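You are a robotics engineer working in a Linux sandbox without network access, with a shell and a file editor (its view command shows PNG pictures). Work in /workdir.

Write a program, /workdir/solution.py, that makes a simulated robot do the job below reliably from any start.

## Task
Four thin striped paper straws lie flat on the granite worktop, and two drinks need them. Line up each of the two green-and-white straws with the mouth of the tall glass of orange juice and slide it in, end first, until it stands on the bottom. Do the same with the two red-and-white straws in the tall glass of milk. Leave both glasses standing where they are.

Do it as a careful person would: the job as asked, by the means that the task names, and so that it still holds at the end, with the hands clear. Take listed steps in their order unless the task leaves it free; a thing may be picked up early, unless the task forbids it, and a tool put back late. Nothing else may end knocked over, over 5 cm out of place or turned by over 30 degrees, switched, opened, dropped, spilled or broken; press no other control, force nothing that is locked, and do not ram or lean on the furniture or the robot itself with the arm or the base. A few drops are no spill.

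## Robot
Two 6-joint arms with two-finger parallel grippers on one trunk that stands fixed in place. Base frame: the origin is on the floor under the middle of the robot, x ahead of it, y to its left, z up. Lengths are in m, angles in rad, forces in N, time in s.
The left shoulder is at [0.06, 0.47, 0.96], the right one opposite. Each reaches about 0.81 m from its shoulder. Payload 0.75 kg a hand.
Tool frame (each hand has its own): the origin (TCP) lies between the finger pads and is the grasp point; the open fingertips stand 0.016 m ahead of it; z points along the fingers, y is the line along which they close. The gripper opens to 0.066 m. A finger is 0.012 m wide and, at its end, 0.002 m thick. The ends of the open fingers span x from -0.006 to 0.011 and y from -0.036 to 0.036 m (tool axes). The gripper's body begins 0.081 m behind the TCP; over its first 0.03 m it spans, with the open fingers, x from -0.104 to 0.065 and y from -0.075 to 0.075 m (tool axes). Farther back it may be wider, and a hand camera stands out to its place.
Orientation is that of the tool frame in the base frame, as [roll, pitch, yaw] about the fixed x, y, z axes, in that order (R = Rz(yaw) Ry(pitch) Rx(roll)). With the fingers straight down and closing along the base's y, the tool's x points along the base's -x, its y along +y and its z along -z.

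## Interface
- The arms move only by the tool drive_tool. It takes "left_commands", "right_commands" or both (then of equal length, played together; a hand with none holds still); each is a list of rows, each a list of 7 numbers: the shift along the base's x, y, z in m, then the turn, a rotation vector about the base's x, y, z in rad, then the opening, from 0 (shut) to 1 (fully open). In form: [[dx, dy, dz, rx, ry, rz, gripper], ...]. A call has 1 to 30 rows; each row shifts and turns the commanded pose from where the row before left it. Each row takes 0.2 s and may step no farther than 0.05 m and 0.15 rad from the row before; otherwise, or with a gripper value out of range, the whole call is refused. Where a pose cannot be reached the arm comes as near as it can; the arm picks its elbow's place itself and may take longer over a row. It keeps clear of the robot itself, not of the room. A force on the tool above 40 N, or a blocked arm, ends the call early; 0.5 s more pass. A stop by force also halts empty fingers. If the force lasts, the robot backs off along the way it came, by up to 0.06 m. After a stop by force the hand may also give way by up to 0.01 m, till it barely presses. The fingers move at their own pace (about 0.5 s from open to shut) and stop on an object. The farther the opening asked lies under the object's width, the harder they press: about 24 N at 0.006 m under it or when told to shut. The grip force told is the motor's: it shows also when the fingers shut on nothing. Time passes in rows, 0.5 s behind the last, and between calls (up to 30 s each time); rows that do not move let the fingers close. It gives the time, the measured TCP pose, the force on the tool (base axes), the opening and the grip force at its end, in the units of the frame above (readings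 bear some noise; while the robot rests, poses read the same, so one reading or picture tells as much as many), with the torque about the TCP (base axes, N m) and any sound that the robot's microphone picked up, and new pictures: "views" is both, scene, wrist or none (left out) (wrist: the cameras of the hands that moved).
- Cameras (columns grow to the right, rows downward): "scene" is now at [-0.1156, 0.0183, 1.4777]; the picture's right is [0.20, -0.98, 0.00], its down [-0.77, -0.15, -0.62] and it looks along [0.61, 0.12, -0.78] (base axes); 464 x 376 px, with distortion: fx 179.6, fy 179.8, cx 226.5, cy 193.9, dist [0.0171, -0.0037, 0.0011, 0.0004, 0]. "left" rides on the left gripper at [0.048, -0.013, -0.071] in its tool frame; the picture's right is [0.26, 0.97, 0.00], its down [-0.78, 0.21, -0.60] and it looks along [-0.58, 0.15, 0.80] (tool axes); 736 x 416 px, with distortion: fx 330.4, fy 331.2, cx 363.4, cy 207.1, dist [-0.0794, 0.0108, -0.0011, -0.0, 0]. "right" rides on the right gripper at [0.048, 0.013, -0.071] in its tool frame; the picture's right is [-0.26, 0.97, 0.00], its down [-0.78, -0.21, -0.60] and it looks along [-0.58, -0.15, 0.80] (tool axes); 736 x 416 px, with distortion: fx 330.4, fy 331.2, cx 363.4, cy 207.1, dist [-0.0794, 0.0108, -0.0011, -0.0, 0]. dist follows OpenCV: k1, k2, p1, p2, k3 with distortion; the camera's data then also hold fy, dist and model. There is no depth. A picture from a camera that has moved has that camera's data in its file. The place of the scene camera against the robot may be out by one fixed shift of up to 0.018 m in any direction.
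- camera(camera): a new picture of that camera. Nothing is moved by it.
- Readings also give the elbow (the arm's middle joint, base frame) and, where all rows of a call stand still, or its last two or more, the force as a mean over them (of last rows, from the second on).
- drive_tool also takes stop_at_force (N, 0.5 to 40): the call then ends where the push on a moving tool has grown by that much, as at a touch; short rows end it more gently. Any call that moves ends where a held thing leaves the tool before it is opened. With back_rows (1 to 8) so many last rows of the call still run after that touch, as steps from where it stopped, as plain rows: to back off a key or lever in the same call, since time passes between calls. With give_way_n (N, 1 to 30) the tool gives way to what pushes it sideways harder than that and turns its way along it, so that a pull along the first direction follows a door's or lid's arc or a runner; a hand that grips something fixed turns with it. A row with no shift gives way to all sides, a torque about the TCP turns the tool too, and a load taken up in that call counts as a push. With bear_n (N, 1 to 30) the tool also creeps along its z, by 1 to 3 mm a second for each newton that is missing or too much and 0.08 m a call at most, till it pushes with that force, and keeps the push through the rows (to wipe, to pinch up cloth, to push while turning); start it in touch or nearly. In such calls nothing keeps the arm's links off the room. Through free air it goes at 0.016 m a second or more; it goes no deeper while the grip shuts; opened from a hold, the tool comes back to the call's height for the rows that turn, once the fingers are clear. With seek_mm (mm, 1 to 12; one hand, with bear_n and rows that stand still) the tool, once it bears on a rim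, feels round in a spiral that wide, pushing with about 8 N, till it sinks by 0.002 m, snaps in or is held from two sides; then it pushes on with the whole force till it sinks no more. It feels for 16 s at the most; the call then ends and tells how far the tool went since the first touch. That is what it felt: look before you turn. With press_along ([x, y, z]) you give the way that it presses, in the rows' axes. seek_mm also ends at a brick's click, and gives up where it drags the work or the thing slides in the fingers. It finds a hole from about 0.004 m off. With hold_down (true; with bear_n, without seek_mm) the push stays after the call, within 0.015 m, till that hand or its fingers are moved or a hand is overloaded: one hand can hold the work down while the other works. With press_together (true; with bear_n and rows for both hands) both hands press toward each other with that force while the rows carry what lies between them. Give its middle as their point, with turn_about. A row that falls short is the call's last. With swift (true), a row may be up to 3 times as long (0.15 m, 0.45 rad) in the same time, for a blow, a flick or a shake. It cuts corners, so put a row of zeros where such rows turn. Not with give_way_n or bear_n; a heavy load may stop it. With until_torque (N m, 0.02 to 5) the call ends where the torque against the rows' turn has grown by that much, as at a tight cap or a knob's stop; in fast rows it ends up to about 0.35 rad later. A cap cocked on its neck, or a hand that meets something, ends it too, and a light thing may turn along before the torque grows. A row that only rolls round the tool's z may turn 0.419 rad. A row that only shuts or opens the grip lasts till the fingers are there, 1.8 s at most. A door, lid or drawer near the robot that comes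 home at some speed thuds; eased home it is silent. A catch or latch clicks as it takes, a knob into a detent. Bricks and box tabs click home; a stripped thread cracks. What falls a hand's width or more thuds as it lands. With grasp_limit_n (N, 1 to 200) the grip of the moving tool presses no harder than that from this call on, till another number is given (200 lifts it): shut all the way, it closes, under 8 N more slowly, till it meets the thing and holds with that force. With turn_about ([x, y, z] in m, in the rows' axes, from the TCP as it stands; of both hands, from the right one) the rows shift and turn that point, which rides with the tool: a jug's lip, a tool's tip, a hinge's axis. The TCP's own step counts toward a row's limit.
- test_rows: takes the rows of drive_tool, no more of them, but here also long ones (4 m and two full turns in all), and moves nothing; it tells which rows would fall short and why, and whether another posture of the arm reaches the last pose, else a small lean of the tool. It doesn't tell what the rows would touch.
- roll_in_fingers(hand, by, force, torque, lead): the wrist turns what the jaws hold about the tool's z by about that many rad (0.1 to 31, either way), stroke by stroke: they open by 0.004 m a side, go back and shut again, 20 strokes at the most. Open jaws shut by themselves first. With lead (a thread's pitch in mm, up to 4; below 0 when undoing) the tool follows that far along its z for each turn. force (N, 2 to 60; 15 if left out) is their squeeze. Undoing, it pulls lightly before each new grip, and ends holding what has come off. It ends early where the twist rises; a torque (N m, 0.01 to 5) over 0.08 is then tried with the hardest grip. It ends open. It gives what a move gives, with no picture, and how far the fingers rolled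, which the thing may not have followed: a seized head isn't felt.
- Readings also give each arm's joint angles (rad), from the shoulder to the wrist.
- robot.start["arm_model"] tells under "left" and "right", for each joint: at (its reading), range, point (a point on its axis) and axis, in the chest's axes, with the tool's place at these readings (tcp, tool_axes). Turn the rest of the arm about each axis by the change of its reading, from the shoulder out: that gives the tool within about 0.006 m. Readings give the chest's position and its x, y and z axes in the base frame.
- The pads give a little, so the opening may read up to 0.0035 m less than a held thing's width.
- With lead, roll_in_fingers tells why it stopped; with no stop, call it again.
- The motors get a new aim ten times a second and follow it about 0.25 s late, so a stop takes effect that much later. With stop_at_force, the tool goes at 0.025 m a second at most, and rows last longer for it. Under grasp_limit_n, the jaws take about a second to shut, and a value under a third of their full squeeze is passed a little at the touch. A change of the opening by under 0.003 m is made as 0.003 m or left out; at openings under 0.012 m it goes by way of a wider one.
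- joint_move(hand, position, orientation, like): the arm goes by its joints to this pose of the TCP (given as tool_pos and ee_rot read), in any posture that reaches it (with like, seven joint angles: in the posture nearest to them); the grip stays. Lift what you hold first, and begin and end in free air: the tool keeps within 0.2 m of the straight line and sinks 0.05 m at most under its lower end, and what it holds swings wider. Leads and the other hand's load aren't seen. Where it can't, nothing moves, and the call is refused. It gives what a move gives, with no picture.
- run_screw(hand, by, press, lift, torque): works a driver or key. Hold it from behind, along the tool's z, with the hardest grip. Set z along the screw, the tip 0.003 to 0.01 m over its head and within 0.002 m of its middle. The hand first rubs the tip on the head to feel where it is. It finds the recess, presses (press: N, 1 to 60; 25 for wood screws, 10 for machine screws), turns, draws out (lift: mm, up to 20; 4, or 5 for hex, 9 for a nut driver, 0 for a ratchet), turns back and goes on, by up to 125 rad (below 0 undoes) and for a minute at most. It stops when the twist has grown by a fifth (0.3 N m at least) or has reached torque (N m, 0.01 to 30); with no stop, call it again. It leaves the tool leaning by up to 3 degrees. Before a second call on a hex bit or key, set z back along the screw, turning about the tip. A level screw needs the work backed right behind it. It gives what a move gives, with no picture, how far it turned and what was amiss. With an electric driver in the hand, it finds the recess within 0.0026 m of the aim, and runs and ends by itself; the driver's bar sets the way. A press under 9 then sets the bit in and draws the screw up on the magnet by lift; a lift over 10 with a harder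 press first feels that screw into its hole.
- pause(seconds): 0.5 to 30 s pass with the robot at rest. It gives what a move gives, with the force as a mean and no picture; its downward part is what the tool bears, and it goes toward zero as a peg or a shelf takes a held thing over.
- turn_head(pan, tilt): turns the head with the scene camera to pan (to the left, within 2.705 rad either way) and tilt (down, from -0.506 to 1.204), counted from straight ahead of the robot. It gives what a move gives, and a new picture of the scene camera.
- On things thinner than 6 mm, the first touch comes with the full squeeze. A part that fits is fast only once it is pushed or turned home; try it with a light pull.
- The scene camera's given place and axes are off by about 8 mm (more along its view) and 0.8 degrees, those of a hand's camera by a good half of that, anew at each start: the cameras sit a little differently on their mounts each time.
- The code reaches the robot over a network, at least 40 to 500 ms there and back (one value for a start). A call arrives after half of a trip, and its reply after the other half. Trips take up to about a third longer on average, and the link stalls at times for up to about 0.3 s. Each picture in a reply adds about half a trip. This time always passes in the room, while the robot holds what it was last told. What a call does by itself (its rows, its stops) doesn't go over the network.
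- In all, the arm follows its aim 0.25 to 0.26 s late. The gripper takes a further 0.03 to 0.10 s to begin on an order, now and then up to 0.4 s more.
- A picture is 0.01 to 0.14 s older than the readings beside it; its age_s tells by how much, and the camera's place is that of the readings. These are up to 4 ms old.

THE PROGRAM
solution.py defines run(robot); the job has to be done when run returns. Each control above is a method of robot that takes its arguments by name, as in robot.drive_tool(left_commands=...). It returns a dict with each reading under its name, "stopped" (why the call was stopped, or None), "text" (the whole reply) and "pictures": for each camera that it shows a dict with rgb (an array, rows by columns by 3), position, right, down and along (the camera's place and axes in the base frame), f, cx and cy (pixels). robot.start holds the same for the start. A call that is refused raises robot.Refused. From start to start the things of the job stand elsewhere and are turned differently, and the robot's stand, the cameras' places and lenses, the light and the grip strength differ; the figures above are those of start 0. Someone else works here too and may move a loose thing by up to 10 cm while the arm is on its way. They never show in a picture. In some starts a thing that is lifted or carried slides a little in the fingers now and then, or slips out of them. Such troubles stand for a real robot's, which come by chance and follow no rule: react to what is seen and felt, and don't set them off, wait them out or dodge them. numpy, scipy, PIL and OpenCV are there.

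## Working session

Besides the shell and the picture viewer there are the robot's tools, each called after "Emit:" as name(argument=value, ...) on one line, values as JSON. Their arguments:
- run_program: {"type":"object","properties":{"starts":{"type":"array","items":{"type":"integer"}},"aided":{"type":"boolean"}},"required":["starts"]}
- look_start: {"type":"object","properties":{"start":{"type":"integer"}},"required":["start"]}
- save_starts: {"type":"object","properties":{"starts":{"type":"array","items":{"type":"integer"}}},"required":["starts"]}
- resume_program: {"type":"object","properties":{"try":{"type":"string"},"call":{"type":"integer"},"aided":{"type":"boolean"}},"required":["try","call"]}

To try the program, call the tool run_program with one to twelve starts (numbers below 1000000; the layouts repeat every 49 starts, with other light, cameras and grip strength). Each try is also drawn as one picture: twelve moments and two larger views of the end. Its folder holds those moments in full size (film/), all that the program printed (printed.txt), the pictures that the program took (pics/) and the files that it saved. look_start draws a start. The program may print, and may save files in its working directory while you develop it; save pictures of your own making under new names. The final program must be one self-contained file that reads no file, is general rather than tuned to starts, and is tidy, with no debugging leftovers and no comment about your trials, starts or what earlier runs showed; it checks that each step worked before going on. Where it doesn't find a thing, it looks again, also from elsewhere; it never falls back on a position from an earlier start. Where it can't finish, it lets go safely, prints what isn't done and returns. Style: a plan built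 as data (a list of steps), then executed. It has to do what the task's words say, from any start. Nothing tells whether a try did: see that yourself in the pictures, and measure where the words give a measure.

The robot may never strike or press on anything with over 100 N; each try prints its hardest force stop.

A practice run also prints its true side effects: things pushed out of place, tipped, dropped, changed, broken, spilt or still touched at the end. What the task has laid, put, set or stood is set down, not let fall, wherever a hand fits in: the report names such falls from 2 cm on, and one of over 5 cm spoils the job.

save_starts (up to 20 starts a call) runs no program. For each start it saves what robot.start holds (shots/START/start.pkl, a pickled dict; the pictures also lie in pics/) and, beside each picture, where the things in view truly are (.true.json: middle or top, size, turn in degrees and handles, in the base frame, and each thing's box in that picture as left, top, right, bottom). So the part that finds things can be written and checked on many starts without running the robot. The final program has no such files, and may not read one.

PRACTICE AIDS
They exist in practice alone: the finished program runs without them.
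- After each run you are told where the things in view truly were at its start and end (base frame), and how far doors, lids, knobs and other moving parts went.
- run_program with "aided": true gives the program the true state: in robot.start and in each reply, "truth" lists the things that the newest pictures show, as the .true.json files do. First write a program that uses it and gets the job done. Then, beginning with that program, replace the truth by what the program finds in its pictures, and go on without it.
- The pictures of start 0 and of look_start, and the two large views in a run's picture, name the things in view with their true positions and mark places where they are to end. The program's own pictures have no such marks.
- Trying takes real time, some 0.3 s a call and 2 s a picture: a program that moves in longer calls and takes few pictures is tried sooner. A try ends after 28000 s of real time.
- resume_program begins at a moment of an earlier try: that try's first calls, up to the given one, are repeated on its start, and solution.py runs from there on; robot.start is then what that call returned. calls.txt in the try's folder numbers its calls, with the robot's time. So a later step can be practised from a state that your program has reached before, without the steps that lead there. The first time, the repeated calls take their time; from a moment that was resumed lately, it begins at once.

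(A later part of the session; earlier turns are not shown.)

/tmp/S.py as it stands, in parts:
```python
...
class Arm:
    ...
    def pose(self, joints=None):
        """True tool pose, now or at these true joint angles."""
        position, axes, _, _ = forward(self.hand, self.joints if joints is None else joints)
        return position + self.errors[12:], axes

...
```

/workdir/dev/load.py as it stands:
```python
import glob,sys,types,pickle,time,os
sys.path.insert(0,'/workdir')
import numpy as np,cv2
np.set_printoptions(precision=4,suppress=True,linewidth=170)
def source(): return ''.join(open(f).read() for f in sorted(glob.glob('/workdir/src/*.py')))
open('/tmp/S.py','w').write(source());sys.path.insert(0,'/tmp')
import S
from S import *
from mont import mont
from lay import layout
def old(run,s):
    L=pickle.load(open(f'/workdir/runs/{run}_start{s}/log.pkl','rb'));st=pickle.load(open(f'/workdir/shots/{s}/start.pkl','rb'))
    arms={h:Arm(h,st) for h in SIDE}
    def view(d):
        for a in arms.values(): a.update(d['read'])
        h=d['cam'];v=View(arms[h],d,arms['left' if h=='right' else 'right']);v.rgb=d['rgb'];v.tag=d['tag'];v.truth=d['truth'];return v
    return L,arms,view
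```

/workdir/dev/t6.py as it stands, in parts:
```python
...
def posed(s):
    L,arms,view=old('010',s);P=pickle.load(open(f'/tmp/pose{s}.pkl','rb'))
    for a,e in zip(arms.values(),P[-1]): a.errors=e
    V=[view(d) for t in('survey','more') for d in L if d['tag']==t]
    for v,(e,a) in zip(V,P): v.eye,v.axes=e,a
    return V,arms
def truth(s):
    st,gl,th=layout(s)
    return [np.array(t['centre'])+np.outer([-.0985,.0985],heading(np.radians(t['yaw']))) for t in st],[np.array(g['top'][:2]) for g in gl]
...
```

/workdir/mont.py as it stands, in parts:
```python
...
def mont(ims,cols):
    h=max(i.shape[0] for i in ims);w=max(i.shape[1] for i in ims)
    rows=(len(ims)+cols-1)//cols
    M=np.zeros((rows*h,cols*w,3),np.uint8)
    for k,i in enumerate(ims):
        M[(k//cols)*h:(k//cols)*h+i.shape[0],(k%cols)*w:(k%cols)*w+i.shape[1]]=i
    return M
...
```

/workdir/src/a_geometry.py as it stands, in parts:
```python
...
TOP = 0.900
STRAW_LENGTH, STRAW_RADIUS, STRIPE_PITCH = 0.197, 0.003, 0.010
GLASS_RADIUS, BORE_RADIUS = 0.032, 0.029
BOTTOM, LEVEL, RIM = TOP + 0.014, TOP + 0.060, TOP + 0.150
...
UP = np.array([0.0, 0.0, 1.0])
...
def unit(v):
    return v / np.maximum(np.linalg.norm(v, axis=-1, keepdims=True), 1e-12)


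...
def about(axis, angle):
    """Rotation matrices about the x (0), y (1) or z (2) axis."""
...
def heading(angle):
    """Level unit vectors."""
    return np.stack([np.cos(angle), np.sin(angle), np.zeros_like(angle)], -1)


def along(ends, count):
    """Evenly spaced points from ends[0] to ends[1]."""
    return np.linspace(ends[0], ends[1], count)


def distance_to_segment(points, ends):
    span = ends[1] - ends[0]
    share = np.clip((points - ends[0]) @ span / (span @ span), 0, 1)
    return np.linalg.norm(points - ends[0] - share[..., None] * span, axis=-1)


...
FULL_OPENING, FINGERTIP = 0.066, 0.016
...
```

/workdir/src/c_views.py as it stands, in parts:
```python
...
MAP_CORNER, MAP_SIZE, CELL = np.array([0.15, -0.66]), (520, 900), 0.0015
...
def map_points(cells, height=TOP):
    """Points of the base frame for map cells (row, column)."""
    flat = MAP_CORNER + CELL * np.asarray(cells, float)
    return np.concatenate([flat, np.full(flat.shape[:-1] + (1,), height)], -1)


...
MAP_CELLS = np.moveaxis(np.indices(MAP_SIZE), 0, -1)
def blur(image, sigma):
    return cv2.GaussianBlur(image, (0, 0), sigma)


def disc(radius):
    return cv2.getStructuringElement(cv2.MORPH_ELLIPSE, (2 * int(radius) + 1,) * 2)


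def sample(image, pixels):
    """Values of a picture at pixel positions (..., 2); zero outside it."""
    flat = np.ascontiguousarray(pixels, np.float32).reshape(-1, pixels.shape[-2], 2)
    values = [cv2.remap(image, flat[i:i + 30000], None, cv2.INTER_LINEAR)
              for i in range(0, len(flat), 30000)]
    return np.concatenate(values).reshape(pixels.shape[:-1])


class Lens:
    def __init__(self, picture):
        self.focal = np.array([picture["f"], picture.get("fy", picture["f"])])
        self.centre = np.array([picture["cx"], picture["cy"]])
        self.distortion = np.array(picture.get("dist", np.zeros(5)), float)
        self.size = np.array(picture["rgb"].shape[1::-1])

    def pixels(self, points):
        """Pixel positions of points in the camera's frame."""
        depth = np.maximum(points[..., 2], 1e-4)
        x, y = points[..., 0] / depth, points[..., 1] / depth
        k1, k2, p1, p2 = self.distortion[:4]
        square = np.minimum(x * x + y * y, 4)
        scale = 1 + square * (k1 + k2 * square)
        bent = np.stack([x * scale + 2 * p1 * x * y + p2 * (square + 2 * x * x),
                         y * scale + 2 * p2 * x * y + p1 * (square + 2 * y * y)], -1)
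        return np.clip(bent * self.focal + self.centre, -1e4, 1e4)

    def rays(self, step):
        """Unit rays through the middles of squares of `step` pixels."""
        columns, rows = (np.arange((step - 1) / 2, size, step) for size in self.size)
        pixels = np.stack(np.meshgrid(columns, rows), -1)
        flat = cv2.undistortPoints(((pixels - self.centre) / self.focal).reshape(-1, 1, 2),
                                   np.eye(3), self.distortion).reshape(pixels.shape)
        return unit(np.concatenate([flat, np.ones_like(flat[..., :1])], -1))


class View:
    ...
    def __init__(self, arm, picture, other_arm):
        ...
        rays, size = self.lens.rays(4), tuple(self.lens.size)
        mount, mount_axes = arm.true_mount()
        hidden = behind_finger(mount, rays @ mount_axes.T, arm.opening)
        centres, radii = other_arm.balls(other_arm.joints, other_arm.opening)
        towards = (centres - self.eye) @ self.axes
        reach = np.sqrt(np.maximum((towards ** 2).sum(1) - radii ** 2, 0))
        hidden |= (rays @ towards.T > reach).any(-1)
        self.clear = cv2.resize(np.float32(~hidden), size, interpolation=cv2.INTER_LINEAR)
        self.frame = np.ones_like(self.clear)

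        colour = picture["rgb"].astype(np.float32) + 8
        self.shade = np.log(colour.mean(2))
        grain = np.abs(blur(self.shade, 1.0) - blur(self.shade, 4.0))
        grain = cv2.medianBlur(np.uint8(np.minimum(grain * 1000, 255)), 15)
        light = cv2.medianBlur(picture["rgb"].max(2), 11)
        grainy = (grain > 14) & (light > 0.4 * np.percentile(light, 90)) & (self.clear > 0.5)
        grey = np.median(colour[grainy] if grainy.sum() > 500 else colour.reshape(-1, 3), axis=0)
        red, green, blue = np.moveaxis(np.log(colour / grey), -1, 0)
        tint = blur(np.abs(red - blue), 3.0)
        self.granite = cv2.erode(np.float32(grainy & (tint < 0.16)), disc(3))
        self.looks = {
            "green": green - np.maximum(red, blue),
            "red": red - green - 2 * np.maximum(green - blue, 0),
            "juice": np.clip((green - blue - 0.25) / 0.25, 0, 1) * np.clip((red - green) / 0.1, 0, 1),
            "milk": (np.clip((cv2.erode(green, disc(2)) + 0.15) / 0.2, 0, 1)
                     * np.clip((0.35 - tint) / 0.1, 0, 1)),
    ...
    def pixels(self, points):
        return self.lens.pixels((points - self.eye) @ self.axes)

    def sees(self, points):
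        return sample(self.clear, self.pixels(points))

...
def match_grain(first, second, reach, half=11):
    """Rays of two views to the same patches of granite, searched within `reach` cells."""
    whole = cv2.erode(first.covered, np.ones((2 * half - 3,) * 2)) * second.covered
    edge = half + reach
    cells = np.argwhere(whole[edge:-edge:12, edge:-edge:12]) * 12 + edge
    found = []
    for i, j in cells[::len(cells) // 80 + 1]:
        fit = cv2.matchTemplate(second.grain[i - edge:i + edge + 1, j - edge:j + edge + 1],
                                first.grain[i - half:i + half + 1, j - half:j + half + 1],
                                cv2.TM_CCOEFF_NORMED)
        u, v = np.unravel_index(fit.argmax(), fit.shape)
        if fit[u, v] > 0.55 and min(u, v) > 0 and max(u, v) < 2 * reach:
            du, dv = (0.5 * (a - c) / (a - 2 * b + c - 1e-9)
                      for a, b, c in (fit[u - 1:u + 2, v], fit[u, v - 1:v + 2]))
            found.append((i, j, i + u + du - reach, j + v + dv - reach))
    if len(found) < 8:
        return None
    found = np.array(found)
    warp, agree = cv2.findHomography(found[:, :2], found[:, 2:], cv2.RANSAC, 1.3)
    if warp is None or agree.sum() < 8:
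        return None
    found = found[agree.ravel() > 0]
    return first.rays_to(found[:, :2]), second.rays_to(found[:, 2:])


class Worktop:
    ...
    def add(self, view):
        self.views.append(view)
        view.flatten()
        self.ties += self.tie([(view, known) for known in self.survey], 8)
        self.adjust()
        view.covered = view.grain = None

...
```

View /tmp/m2.png

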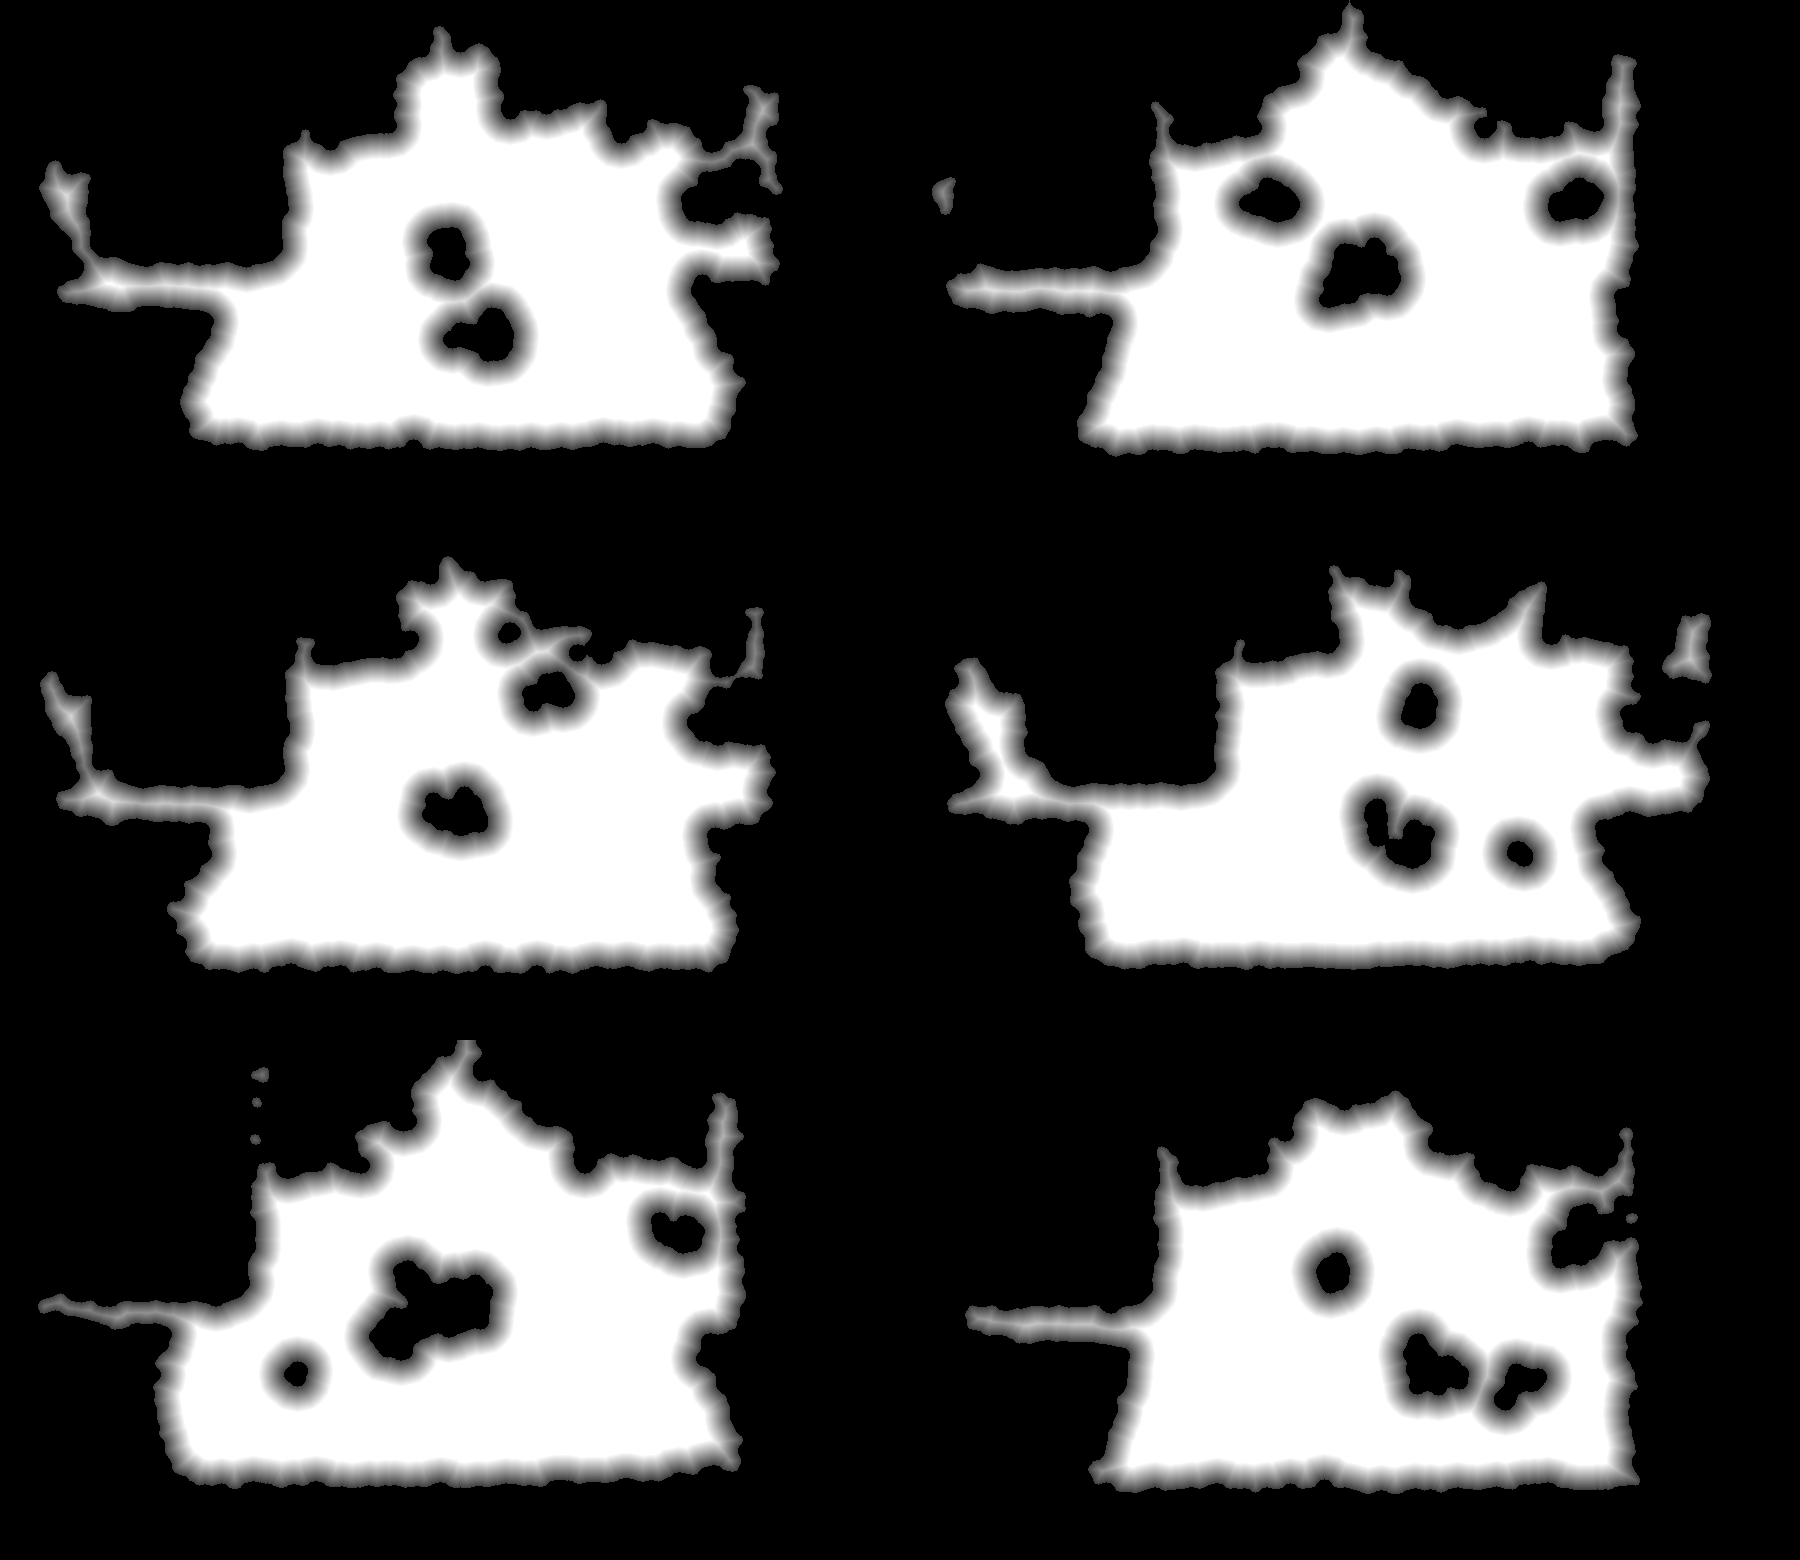

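View /tmp/m.png

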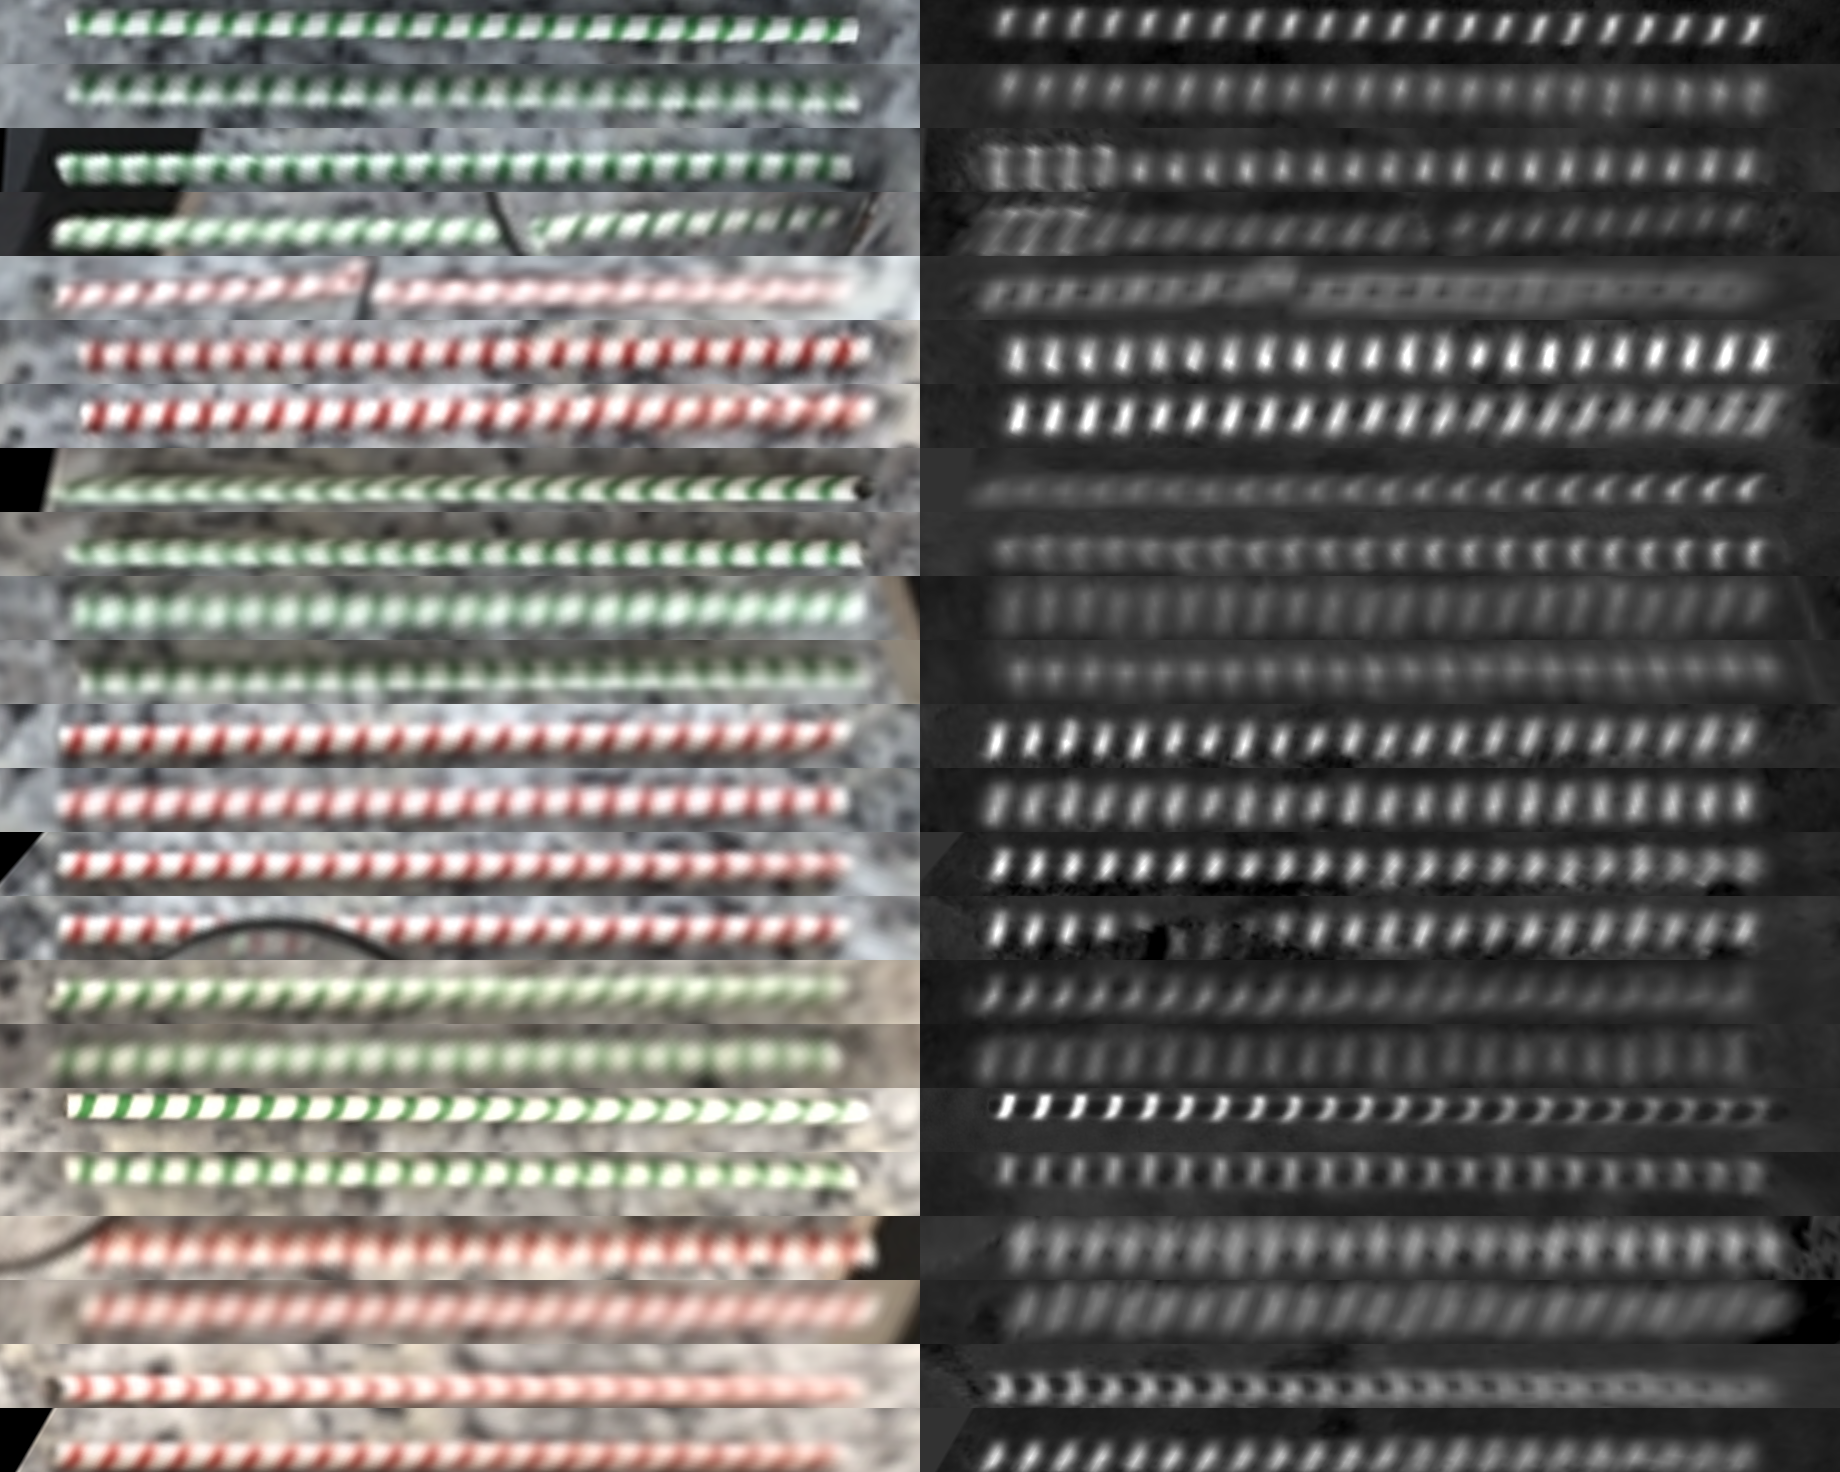

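```bash
cd /workdir; cat > dev/t7.py <<'EOF'
from t6 import *
ims=[]
for s in (1,8,15,21,27,42):
    V,arms=posed(s);V=V[:10];ST,GL=truth(s);row=[]
    for k,g in enumerate(GL):
        gx,gy=np.meshgrid(np.arange(-.05,.05,.0005)+g[0],np.arange(-.05,.05,.0005)+g[1],indexing='ij')
        for name,z in (('rim',1.05),(('juice','milk')[k],.96),(('juice','milk')[k],.915)):
            P=np.stack([gx,gy,0*gx+z],-1);a=0;w=1e-6
            for v in V:
                px=v.pixels(P);c=sample(v.clear,px);a=a+sample(v.looks[name],px)*c;w=w+c
            im=np.uint8(np.clip(a/w*(400 if name=='rim' else 255),0,255));im[100,:]=im[:,100]=128;row.append(im)
            if name=='rim':
                r=np.hypot(gx-g[0],gy-g[1]);print(s,k,[round(float((a/w)[np.abs(r-x)<.0005].mean()),2) for x in np.arange(.026,.037,.001)])
    ims.append(np.hstack(row))
cv2.imwrite('/tmp/m.png',np.vstack(ims))
ims=[]
V,arms=posed(15)
for v in (V[1],V[3],V[6],V[9]):
    ims+=[v.rgb[...,::-1],np.uint8(np.clip(np.stack([v.looks['milk']*255,v.looks['rim']*250,v.looks['juice']*255],-1),0,255))]
cv2.imwrite('/tmp/m2.png',mont(ims,2))
EOF
python dev/t7.py
```

```text
1 0 [0.13, 0.19, 0.26, 0.3, 0.28, 0.27, 0.26, 0.25, 0.24, 0.21, 0.16]
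1 1 [0.12, 0.16, 0.27, 0.35, 0.3, 0.27, 0.29, 0.25, 0.2, 0.18, 0.15]
8 0 [0.2, 0.25, 0.25, 0.22, 0.18, 0.16, 0.16, 0.2, 0.25, 0.27, 0.23]
8 1 [0.13, 0.18, 0.26, 0.31, 0.29, 0.26, 0.26, 0.28, 0.28, 0.25, 0.19]
15 0 [0.16, 0.17, 0.16, 0.15, 0.14, 0.14, 0.16, 0.17, 0.18, 0.17, 0.16]
15 1 [0.08, 0.08, 0.08, 0.09, 0.09, 0.09, 0.08, 0.08, 0.09, 0.1, 0.11]
21 0 [0.16, 0.15, 0.15, 0.14, 0.14, 0.14, 0.14, 0.13, 0.12, 0.12, 0.13]
21 1 [0.21, 0.2, 0.17, 0.15, 0.14, 0.14, 0.15, 0.17, 0.18, 0.19, 0.17]
27 0 [0.25, 0.24, 0.21, 0.18, 0.17, 0.16, 0.15, 0.16, 0.19, 0.22, 0.2]
27 1 [0.21, 0.2, 0.19, 0.18, 0.18, 0.17, 0.17, 0.17, 0.17, 0.19, 0.21]
42 0 [0.15, 0.2, 0.2, 0.18, 0.18, 0.2, 0.22, 0.22, 0.22, 0.19, 0.15]
42 1 [0.09, 0.15, 0.25, 0.28, 0.25, 0.24, 0.26, 0.26, 0.2, 0.14, 0.1]
```

View /tmp/m.png

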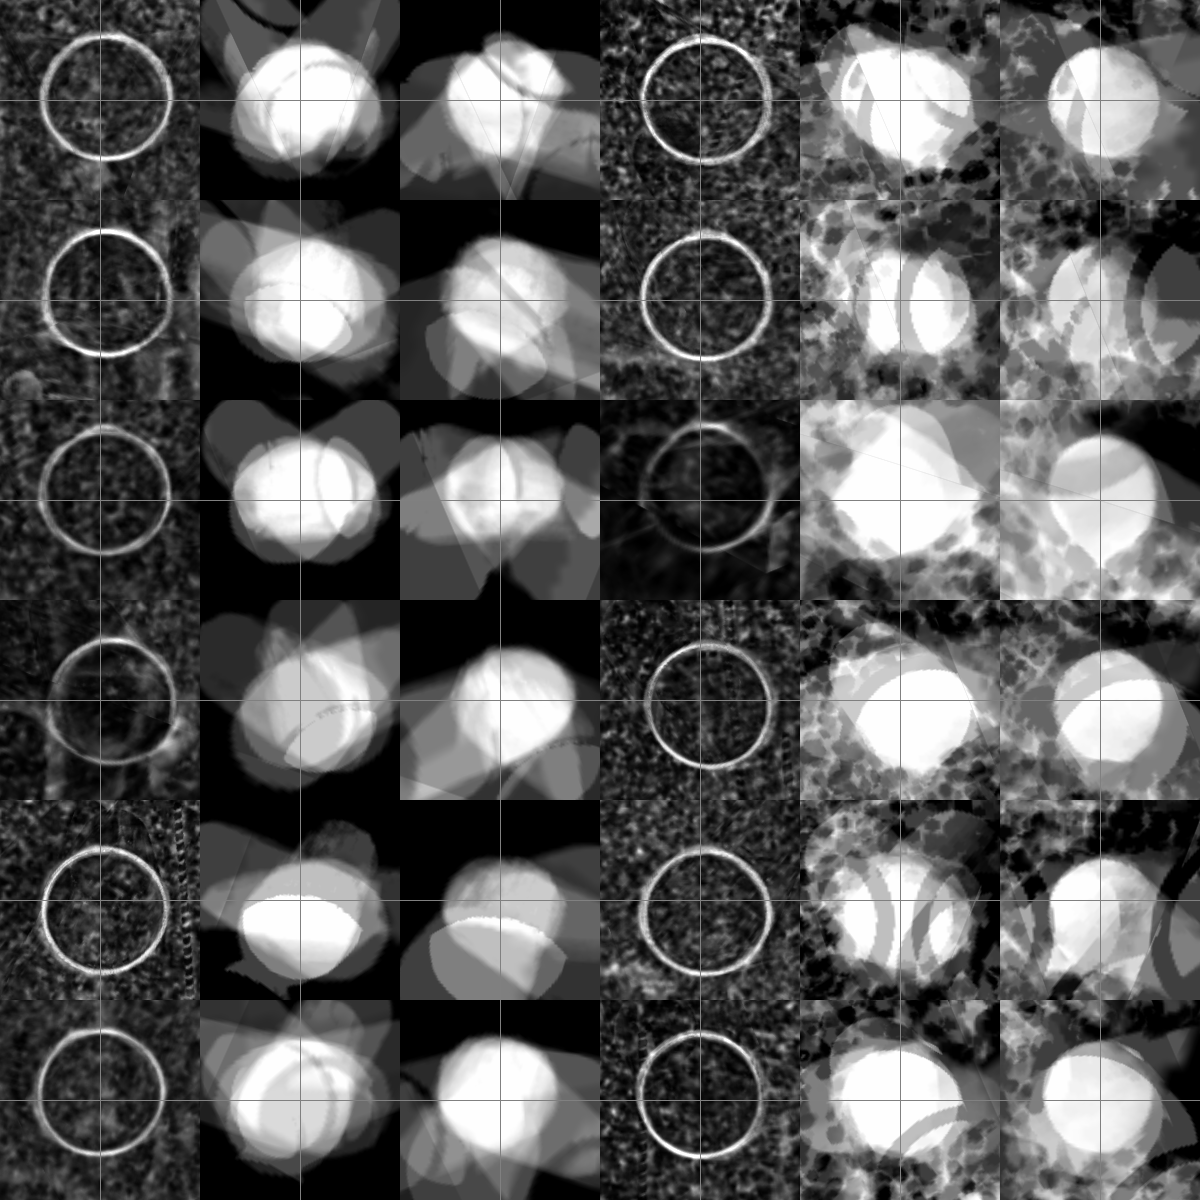

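View /tmp/m2.png

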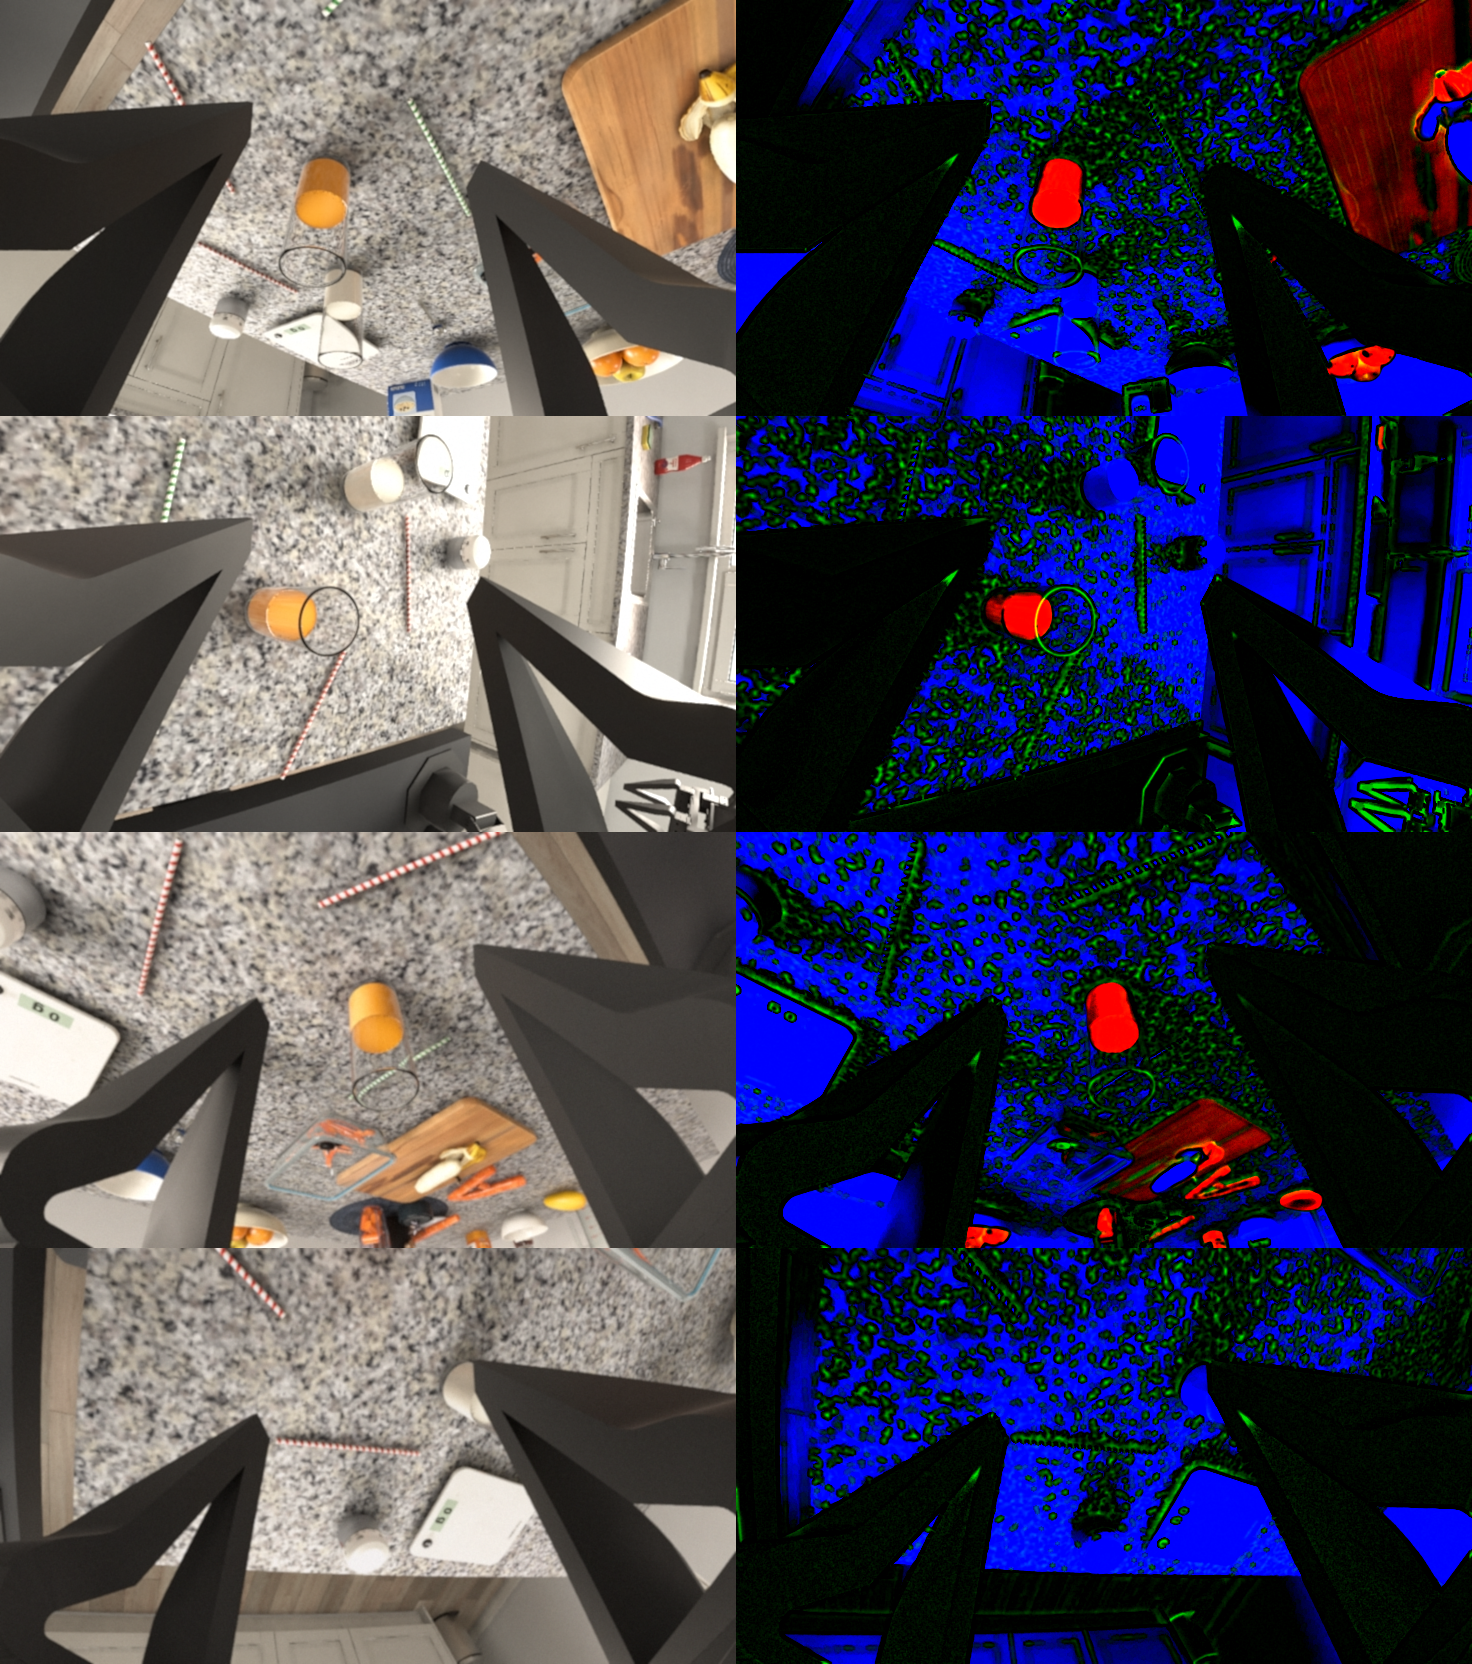

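```bash
cd /workdir; python - <<'EOF'
s=open('src/c_views.py').read()
old=s[s.index("        red, green, blue = np.moveaxis(np.log(colour / grey)"):s.index("    def pixels(self, points):\n        return self.lens")]
new='''        red, green, blue = np.moveaxis(colour / grey, -1, 0)
        tint = blur(np.abs(np.log(red / blue)), 3.0)
        self.granite = cv2.erode(np.float32(grainy & (tint < 0.16)), disc(3))
        self.looks = {
            "green": green - np.maximum(red, blue),
            "red": red - green - 2 * np.maximum(green - blue, 0),
            "juice": np.float32((green > 1.35 * blue) & (red > 1.05 * green) & (red > 0.6)),
            "milk": np.float32((grain < 16) & (green > 0.75) & (tint < 0.3)),
            "rim": np.clip(cv2.morphologyEx(self.shade, cv2.MORPH_BLACKHAT, disc(4)), 0, 0.9)}

'''
s=s.replace(old,new).replace("        self.frame = np.ones_like(self.clear)\n","")
open('src/c_views.py','w').write(s)
s=open('src/a_geometry.py').read()
s=s.replace("0.197, 0.003, 0.010","0.197, 0.003, 0.00888").replace("GLASS_RADIUS, BORE_RADIUS = 0.032, 0.029","GLASS_RADIUS, RIM_RADIUS, BORE_RADIUS = 0.033, 0.031, 0.029")
open('src/a_geometry.py','w').write(s)
EOF
cat > src/d_find.py <<'EOF'


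# ---------------------------------------------------------------- finding things

def find_glass(views, drink):
    """Middle of the mouth of the glass with this drink, or None.  The rim shows as a dark ring."""
    off_rim = np.hypot(*(np.indices((57, 57)) - 28)) * CELL - RIM_RADIUS
    ring, flanks = np.exp(-(off_rim / 0.0015) ** 2), np.exp(-((abs(off_rim) - 0.005) / 0.002) ** 2)
    ring, flanks = ring / ring.sum(), flanks / flanks.sum()
    dark, seen = 0, 0
    for view in views:
        pixels = view.pixels(map_points(MAP_CELLS, RIM))
        clear = sample(view.clear, pixels)
        dark, seen = dark + sample(view.looks["rim"], pixels) * clear, seen + clear
    score = cv2.filter2D(dark, -1, ring - flanks) / np.sqrt(cv2.filter2D(seen, -1, ring) + 0.5)
    peaks = np.argwhere((score == cv2.dilate(score, disc(8))) & (score > 0.07))
    body = np.concatenate([0.017 * heading(np.arange(8) * np.pi / 4) + UP * height
                           for height in np.linspace(BOTTOM + 0.01, LEVEL - 0.005, 3)])
    for i, j in sorted(peaks, key=lambda cell: -score[tuple(cell)])[:12]:
        points = map_points((i, j), 0.0) + body
        clear = np.array([view.sees(points) for view in views])
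        filled = np.array([sample(view.looks[drink], view.pixels(points)) for view in views])
        if clear.sum() > 8 and (filled * clear).sum() > 0.5 * clear.sum():
            return map_points(np.array([i, j]) + peak_offset(score, i, j), RIM)
    return None


def straw_evidence(view, colour, ends):
    """How straws with these ends (..., 2, 3) fit a view.

    Gives, for each stripe's length of them, whether it is in sight and whether it stands out
    in this colour, and for each straw how well the stripes keep their known pitch.
    """
    axis = unit(ends[..., 1:, :] - ends[..., :1, :])
    lengths = (np.arange(88) + 0.5) * STRAW_LENGTH / 88
    points = ends[..., :1, :] + lengths[:, None] * axis
    across = STRAW_RADIUS * unit(np.cross(axis, view.eye - ends[..., :1, :]))
    face = view.pixels(points + np.cross(across, axis))
    edge = view.pixels(points + np.cross(across, axis) + across) - face

    def per_stripe(values):
        return values.reshape(values.shape[:-1] + (22, 4)).mean(-1)

    inner, other_inner, outer, other_outer = (
        per_stripe(sample(view.looks[colour], face + k * edge)) for k in (0.5, -0.5, 2.0, -2.0))
    contrast = (inner + other_inner) / 2 - np.maximum(outer, other_outer)
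    clear = sample(view.clear, face)
    shade = sample(view.shade, face)
    ripple = (shade - np.repeat(per_stripe(shade), 4, -1)) * clear
    ripple /= np.repeat(np.sqrt(per_stripe(ripple ** 2) + 0.05 ** 2), 4, -1)
    stripes = np.abs((ripple * np.exp(2j * np.pi * lengths / STRIPE_PITCH)).mean(-1)) * np.sqrt(2)
    return per_stripe(clear), contrast / (np.abs(contrast) + 0.05), stripes


def straw_score(views, colour, ends):
    total = 0
    for view in views:
        clear, coloured, stripes = straw_evidence(view, colour, ends)
        total = total + (clear * (coloured - 0.15)).mean(-1) + 0.5 * stripes
    return total


def straw_shown(views, colour, ends):
    """The share of this straw that the views bear out, and the share that they deny."""
    clear, coloured, _ = (np.array(part) for part in
                          zip(*(straw_evidence(view, colour, ends) for view in views)))
    shown = ((clear > 0.7) & (coloured > 0.35)).any(0)
    return shown.mean(), ((clear > 0.7).any(0) & ~shown).mean()


def best_fit(score, guesses, rounds=14):
    """Improve on the best of the guesses by mixing them (differential evolution)."""
    random = np.random.default_rng(1)
    scores = np.concatenate([score(guesses[i:i + 500]) for i in range(0, len(guesses), 500)])
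    for _ in range(rounds):
        best = np.argsort(-scores)[:24]
        guesses, scores = guesses[best], scores[best]
        base, first, second = guesses[random.integers(0, [[8], [24], [24]], (3, 120))]
        mixed = base + random.uniform(0.1, 1.0, (120, 1)) * (first - second)
        mixed += 0.15 * guesses.std(0) * random.standard_normal(mixed.shape)
        guesses, scores = np.vstack([guesses, mixed]), np.r_[scores, score(mixed)]
    return guesses[scores.argmax()]


def scatter(middle, spread, count):
    return middle + spread * np.random.default_rng(0).standard_normal((count, len(middle)))


def lying_ends(x, y, yaw, height=TOP + STRAW_RADIUS):
    middle = np.stack([x, y, height + 0 * x], -1)[..., None, :]
    return middle + np.array([[-0.5], [0.5]]) * STRAW_LENGTH * heading(yaw)[..., None, :]


def refine_lying(views, colour, ends):
    """The straw on the worktop that fits the views best near these ends, or None."""
    views = [view for view in views if view.sees(along(ends, 10)).mean() > 0.15]
    if not views:
        return None
    middle, axis = ends.mean(0), unit(ends[1] - ends[0])
    yaw = np.arctan2(axis[1], axis[0])

    def place(fit):
        shift, aside, swing = np.moveaxis(fit, -1, 0)
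        return lying_ends(middle[0] + shift * axis[0] - aside * axis[1],
                          middle[1] + shift * axis[1] + aside * axis[0], yaw + swing)

    fit = best_fit(lambda fit: straw_score(views, colour, place(fit)) - 0.3 * np.abs(fit[:, 0]),
                   scatter(np.zeros(3), [0.015, 0.002, 0.02], 300), rounds=7)
    shown, denied = straw_shown(views, colour, place(fit))
    striped = max(straw_evidence(view, colour, place(fit))[2] for view in views)
    return place(fit) if shown > 0.4 and denied < 0.3 and striped > 0.2 else None


def find_lying(views, colour):
    """Ends of all straws of this colour that lie on the worktop in these views."""
    points = map_points(MAP_CELLS, TOP + STRAW_RADIUS)
    ridge, seen = 0, 0
    for view in views:
        pixels = view.pixels(points)
        clear = sample(view.clear, pixels)
        coloured = blur(sample(view.looks[colour], pixels) * clear, 1.5)
        thin = cv2.morphologyEx(np.maximum(coloured, 0), cv2.MORPH_TOPHAT, disc(6))
        ridge, seen = ridge + np.minimum(thin, 0.12), seen + clear
    ridge = ridge / (seen + 0.2)
    spots, weights = points[ridge > 0.03], ridge[ridge > 0.03]
    straws = []
    for _ in range(5):
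        if len(spots) < 60:
            break
        ends = strongest_bar(spots, weights)
        straw = refine_lying(views, colour, ends)
        if straw is not None and not any(same_straw(straw, known) for known in straws):
            straws.append(straw)
        rest = distance_to_segment(spots, ends if straw is None else straw) > 0.008
        spots, weights = spots[rest], weights[rest]
    return straws


def strongest_bar(spots, weights):
    """Ends of the straw-sized bar that covers most of the weighted spots."""
    best, step = (0, None), np.array([STRAW_LENGTH / 33, 0.002])
    for yaw in np.radians(np.arange(180)):
        axes = about(2, yaw)[:2, :2]
        flat = spots[:, :2] @ axes
        low = flat.min(0) - 17 * step
        cells = ((flat - low) / step).astype(int)
        grid = np.zeros(cells.max(0) + 18, np.float32)
        np.add.at(grid, tuple(cells.T), weights)
        grid = cv2.boxFilter(grid, -1, (3, 33), normalize=False, borderType=cv2.BORDER_CONSTANT)
        if grid.max() > best[0]:
            cell = np.array(np.unravel_index(grid.argmax(), grid.shape))
            best = grid.max(), lying_ends(*(axes @ (low + (cell + 0.5) * step)), yaw)
    return best[1]


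def same_straw(ends, other):
    return distance_to_segment(along(ends, 9), other)[2:-2].max() < 0.008


def find_held(views, colour, pose, expected):
    """Ends (tool frame; the gripped end first) of the straw in the fingers, or None."""
    axis = unit(expected[1] - expected[0])
    pitch = np.arctan2(axis[2], -axis[0])
    grip = np.array([0.002, 0.0, FINGERTIP - STRAW_RADIUS])
    stub = (grip - expected[0]) @ axis

    def place(fit):
        stub, pitch, depth, aside, skew = np.moveaxis(fit, -1, 0)
        axis = unit(np.stack([-np.cos(pitch), skew, np.sin(pitch)], -1))
        middle = grip + np.stack([depth * np.sin(pitch), aside, depth * np.cos(pitch)], -1)
        lengths = np.stack([-stub, STRAW_LENGTH - stub], -1)[..., None]
        return middle[..., None, :] + lengths * axis[..., None, :]

    def score(fit):
        prior = (fit[:, 2] / 0.006) ** 2 + (fit[:, 3] / 0.004) ** 2 + (fit[:, 4] / 0.05) ** 2
        return straw_score(views, colour, pose[0] + place(fit) @ pose[1].T) - 0.02 * prior

    middle = np.array([stub, pitch, 0, 0, 0])
    fit = best_fit(score, np.vstack([scatter(middle, [0.005, 0.05, 0.003, 0.0015, 0.012], 1500),
                                     scatter(middle, [0.02, 0.4, 0.004, 0.0015, 0.012], 3500)]), 20)
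    shown, denied = straw_shown(views, colour, pose[0] + place(fit) @ pose[1].T)
    return place(fit) if shown > 0.5 and denied < 0.3 else None
EOF
python - <<'EOF'
s=open('/workdir/src/c_views.py').read()
s=s.replace('''            du, dv = (0.5 * (a - c) / (a - 2 * b + c - 1e-9)
                      for a, b, c in (fit[u - 1:u + 2, v], fit[u, v - 1:v + 2]))
''','''            du, dv = peak_offset(fit, u, v)
''').replace('''class Lens:''','''def peak_offset(grid, i, j):
    """Where between the cells the peak at (i, j) lies."""
    if not (0 < i < grid.shape[0] - 1 and 0 < j < grid.shape[1] - 1):
        return np.zeros(2)
    return np.array([0.5 * (a - c) / (a - 2 * b + c - 1e-9)
                     for a, b, c in (grid[i - 1:i + 2, j], grid[i, j - 1:j + 2])])


class Lens:''')
open('/workdir/src/c_views.py','w').write(s)
EOF
cat > dev/t8.py <<'EOF'
from t6 import *
def err(e,T):
    d=[(np.abs(x-t).max(),x-t) for t in T for x in(e,e[::-1])];return min(d,key=lambda a:a[0])[1][:,:2].ravel()*1e3
for s in (1,8,15,21,27,42):
    A,arms=posed(s);V=A[:10];ST,GL=truth(s);t=time.time();G=[]
    for k,dr in enumerate(('juice','milk')):
        g=find_glass(V,dr);G.append(g);print(s,dr,None if g is None else ((g[:2]-GL[k])*1e3).round(1))
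    print(' t',time.time()-t);t=time.time();F={}
    for c in('green','red'):
        F[c]=find_lying(V,c)
        for e in F[c]: print('  ',c,err(e,ST).round(1),straw_shown(V,c,e),max(straw_evidence(v,c,e)[2] for v in V).round(2))
    print(' t',time.time()-t)
    for k,dr in enumerate(('juice','milk')):
        out=[]
        for v in A:
            vis=v.sees(G[k]+.031*heading(np.arange(12)*.52)).mean();g=find_glass([v],dr)
            if g is not None: out.append('%.0f'%(np.linalg.norm(g-G[k])*1e3))
            elif vis>.9 and v.sees(G[k][None]-[0,0,.11])[0]>.5: out.append('miss(d%.2f,h%.2f)'%(np.linalg.norm(v.eye-G[k]),v.eye[2]-RIM))
        print('  single',dr,' '.join(out))
EOF
python dev/t8.py
```

```text
1 juice [-1.4  2.9]
1 milk None
 t 0.4947500228881836
   green [-5.   4.9 -5.9  2.6] (np.float64(0.9545454545454546), np.float64(0.045454545454545456)) 0.92
   green [ 0.   2.2 -0.1  1.5] (np.float64(1.0), np.float64(0.0)) 0.94
   red [-0.5  6.2  0.3  6.1] (np.float64(1.0), np.float64(0.0)) 0.93
   red [1.3 4.3 0.  4.3] (np.float64(1.0), np.float64(0.0)) 0.9
 t 1.419058084487915
  single juice 525 1 1 481 1 3 1 375 1 1 1 1 1 2 1 1 1 2Traceback (most recent call last):
  File "/workdir/dev/t8.py", line 16, in <module>
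    vis=v.sees(G[k]+.031*heading(np.arange(12)*.52)).mean();g=find_glass([v],dr)
               ~~~~^~~~~~~~~~~~~~~~~~~~~~~~~~~~~~~~
TypeError: unsupported operand type(s) for +: 'NoneType' and 'float'
```

```bash
cd /workdir; cat > dev/t9.py <<'EOF'
from t6 import *
ims=[]
for s,ii in ((1,(3,6,9)),(15,(1,3,9))):
  V,arms=posed(s)
  for i in ii:
    v=V[i];ims+=[v.rgb[...,::-1],np.uint8(np.clip(np.stack([v.looks['milk']*255,v.granite*100,v.looks['juice']*255],-1),0,255))]
cv2.imwrite('/tmp/m2.png',mont(ims,2))
EOF
python dev/t9.py
```

```text
(no output)
```

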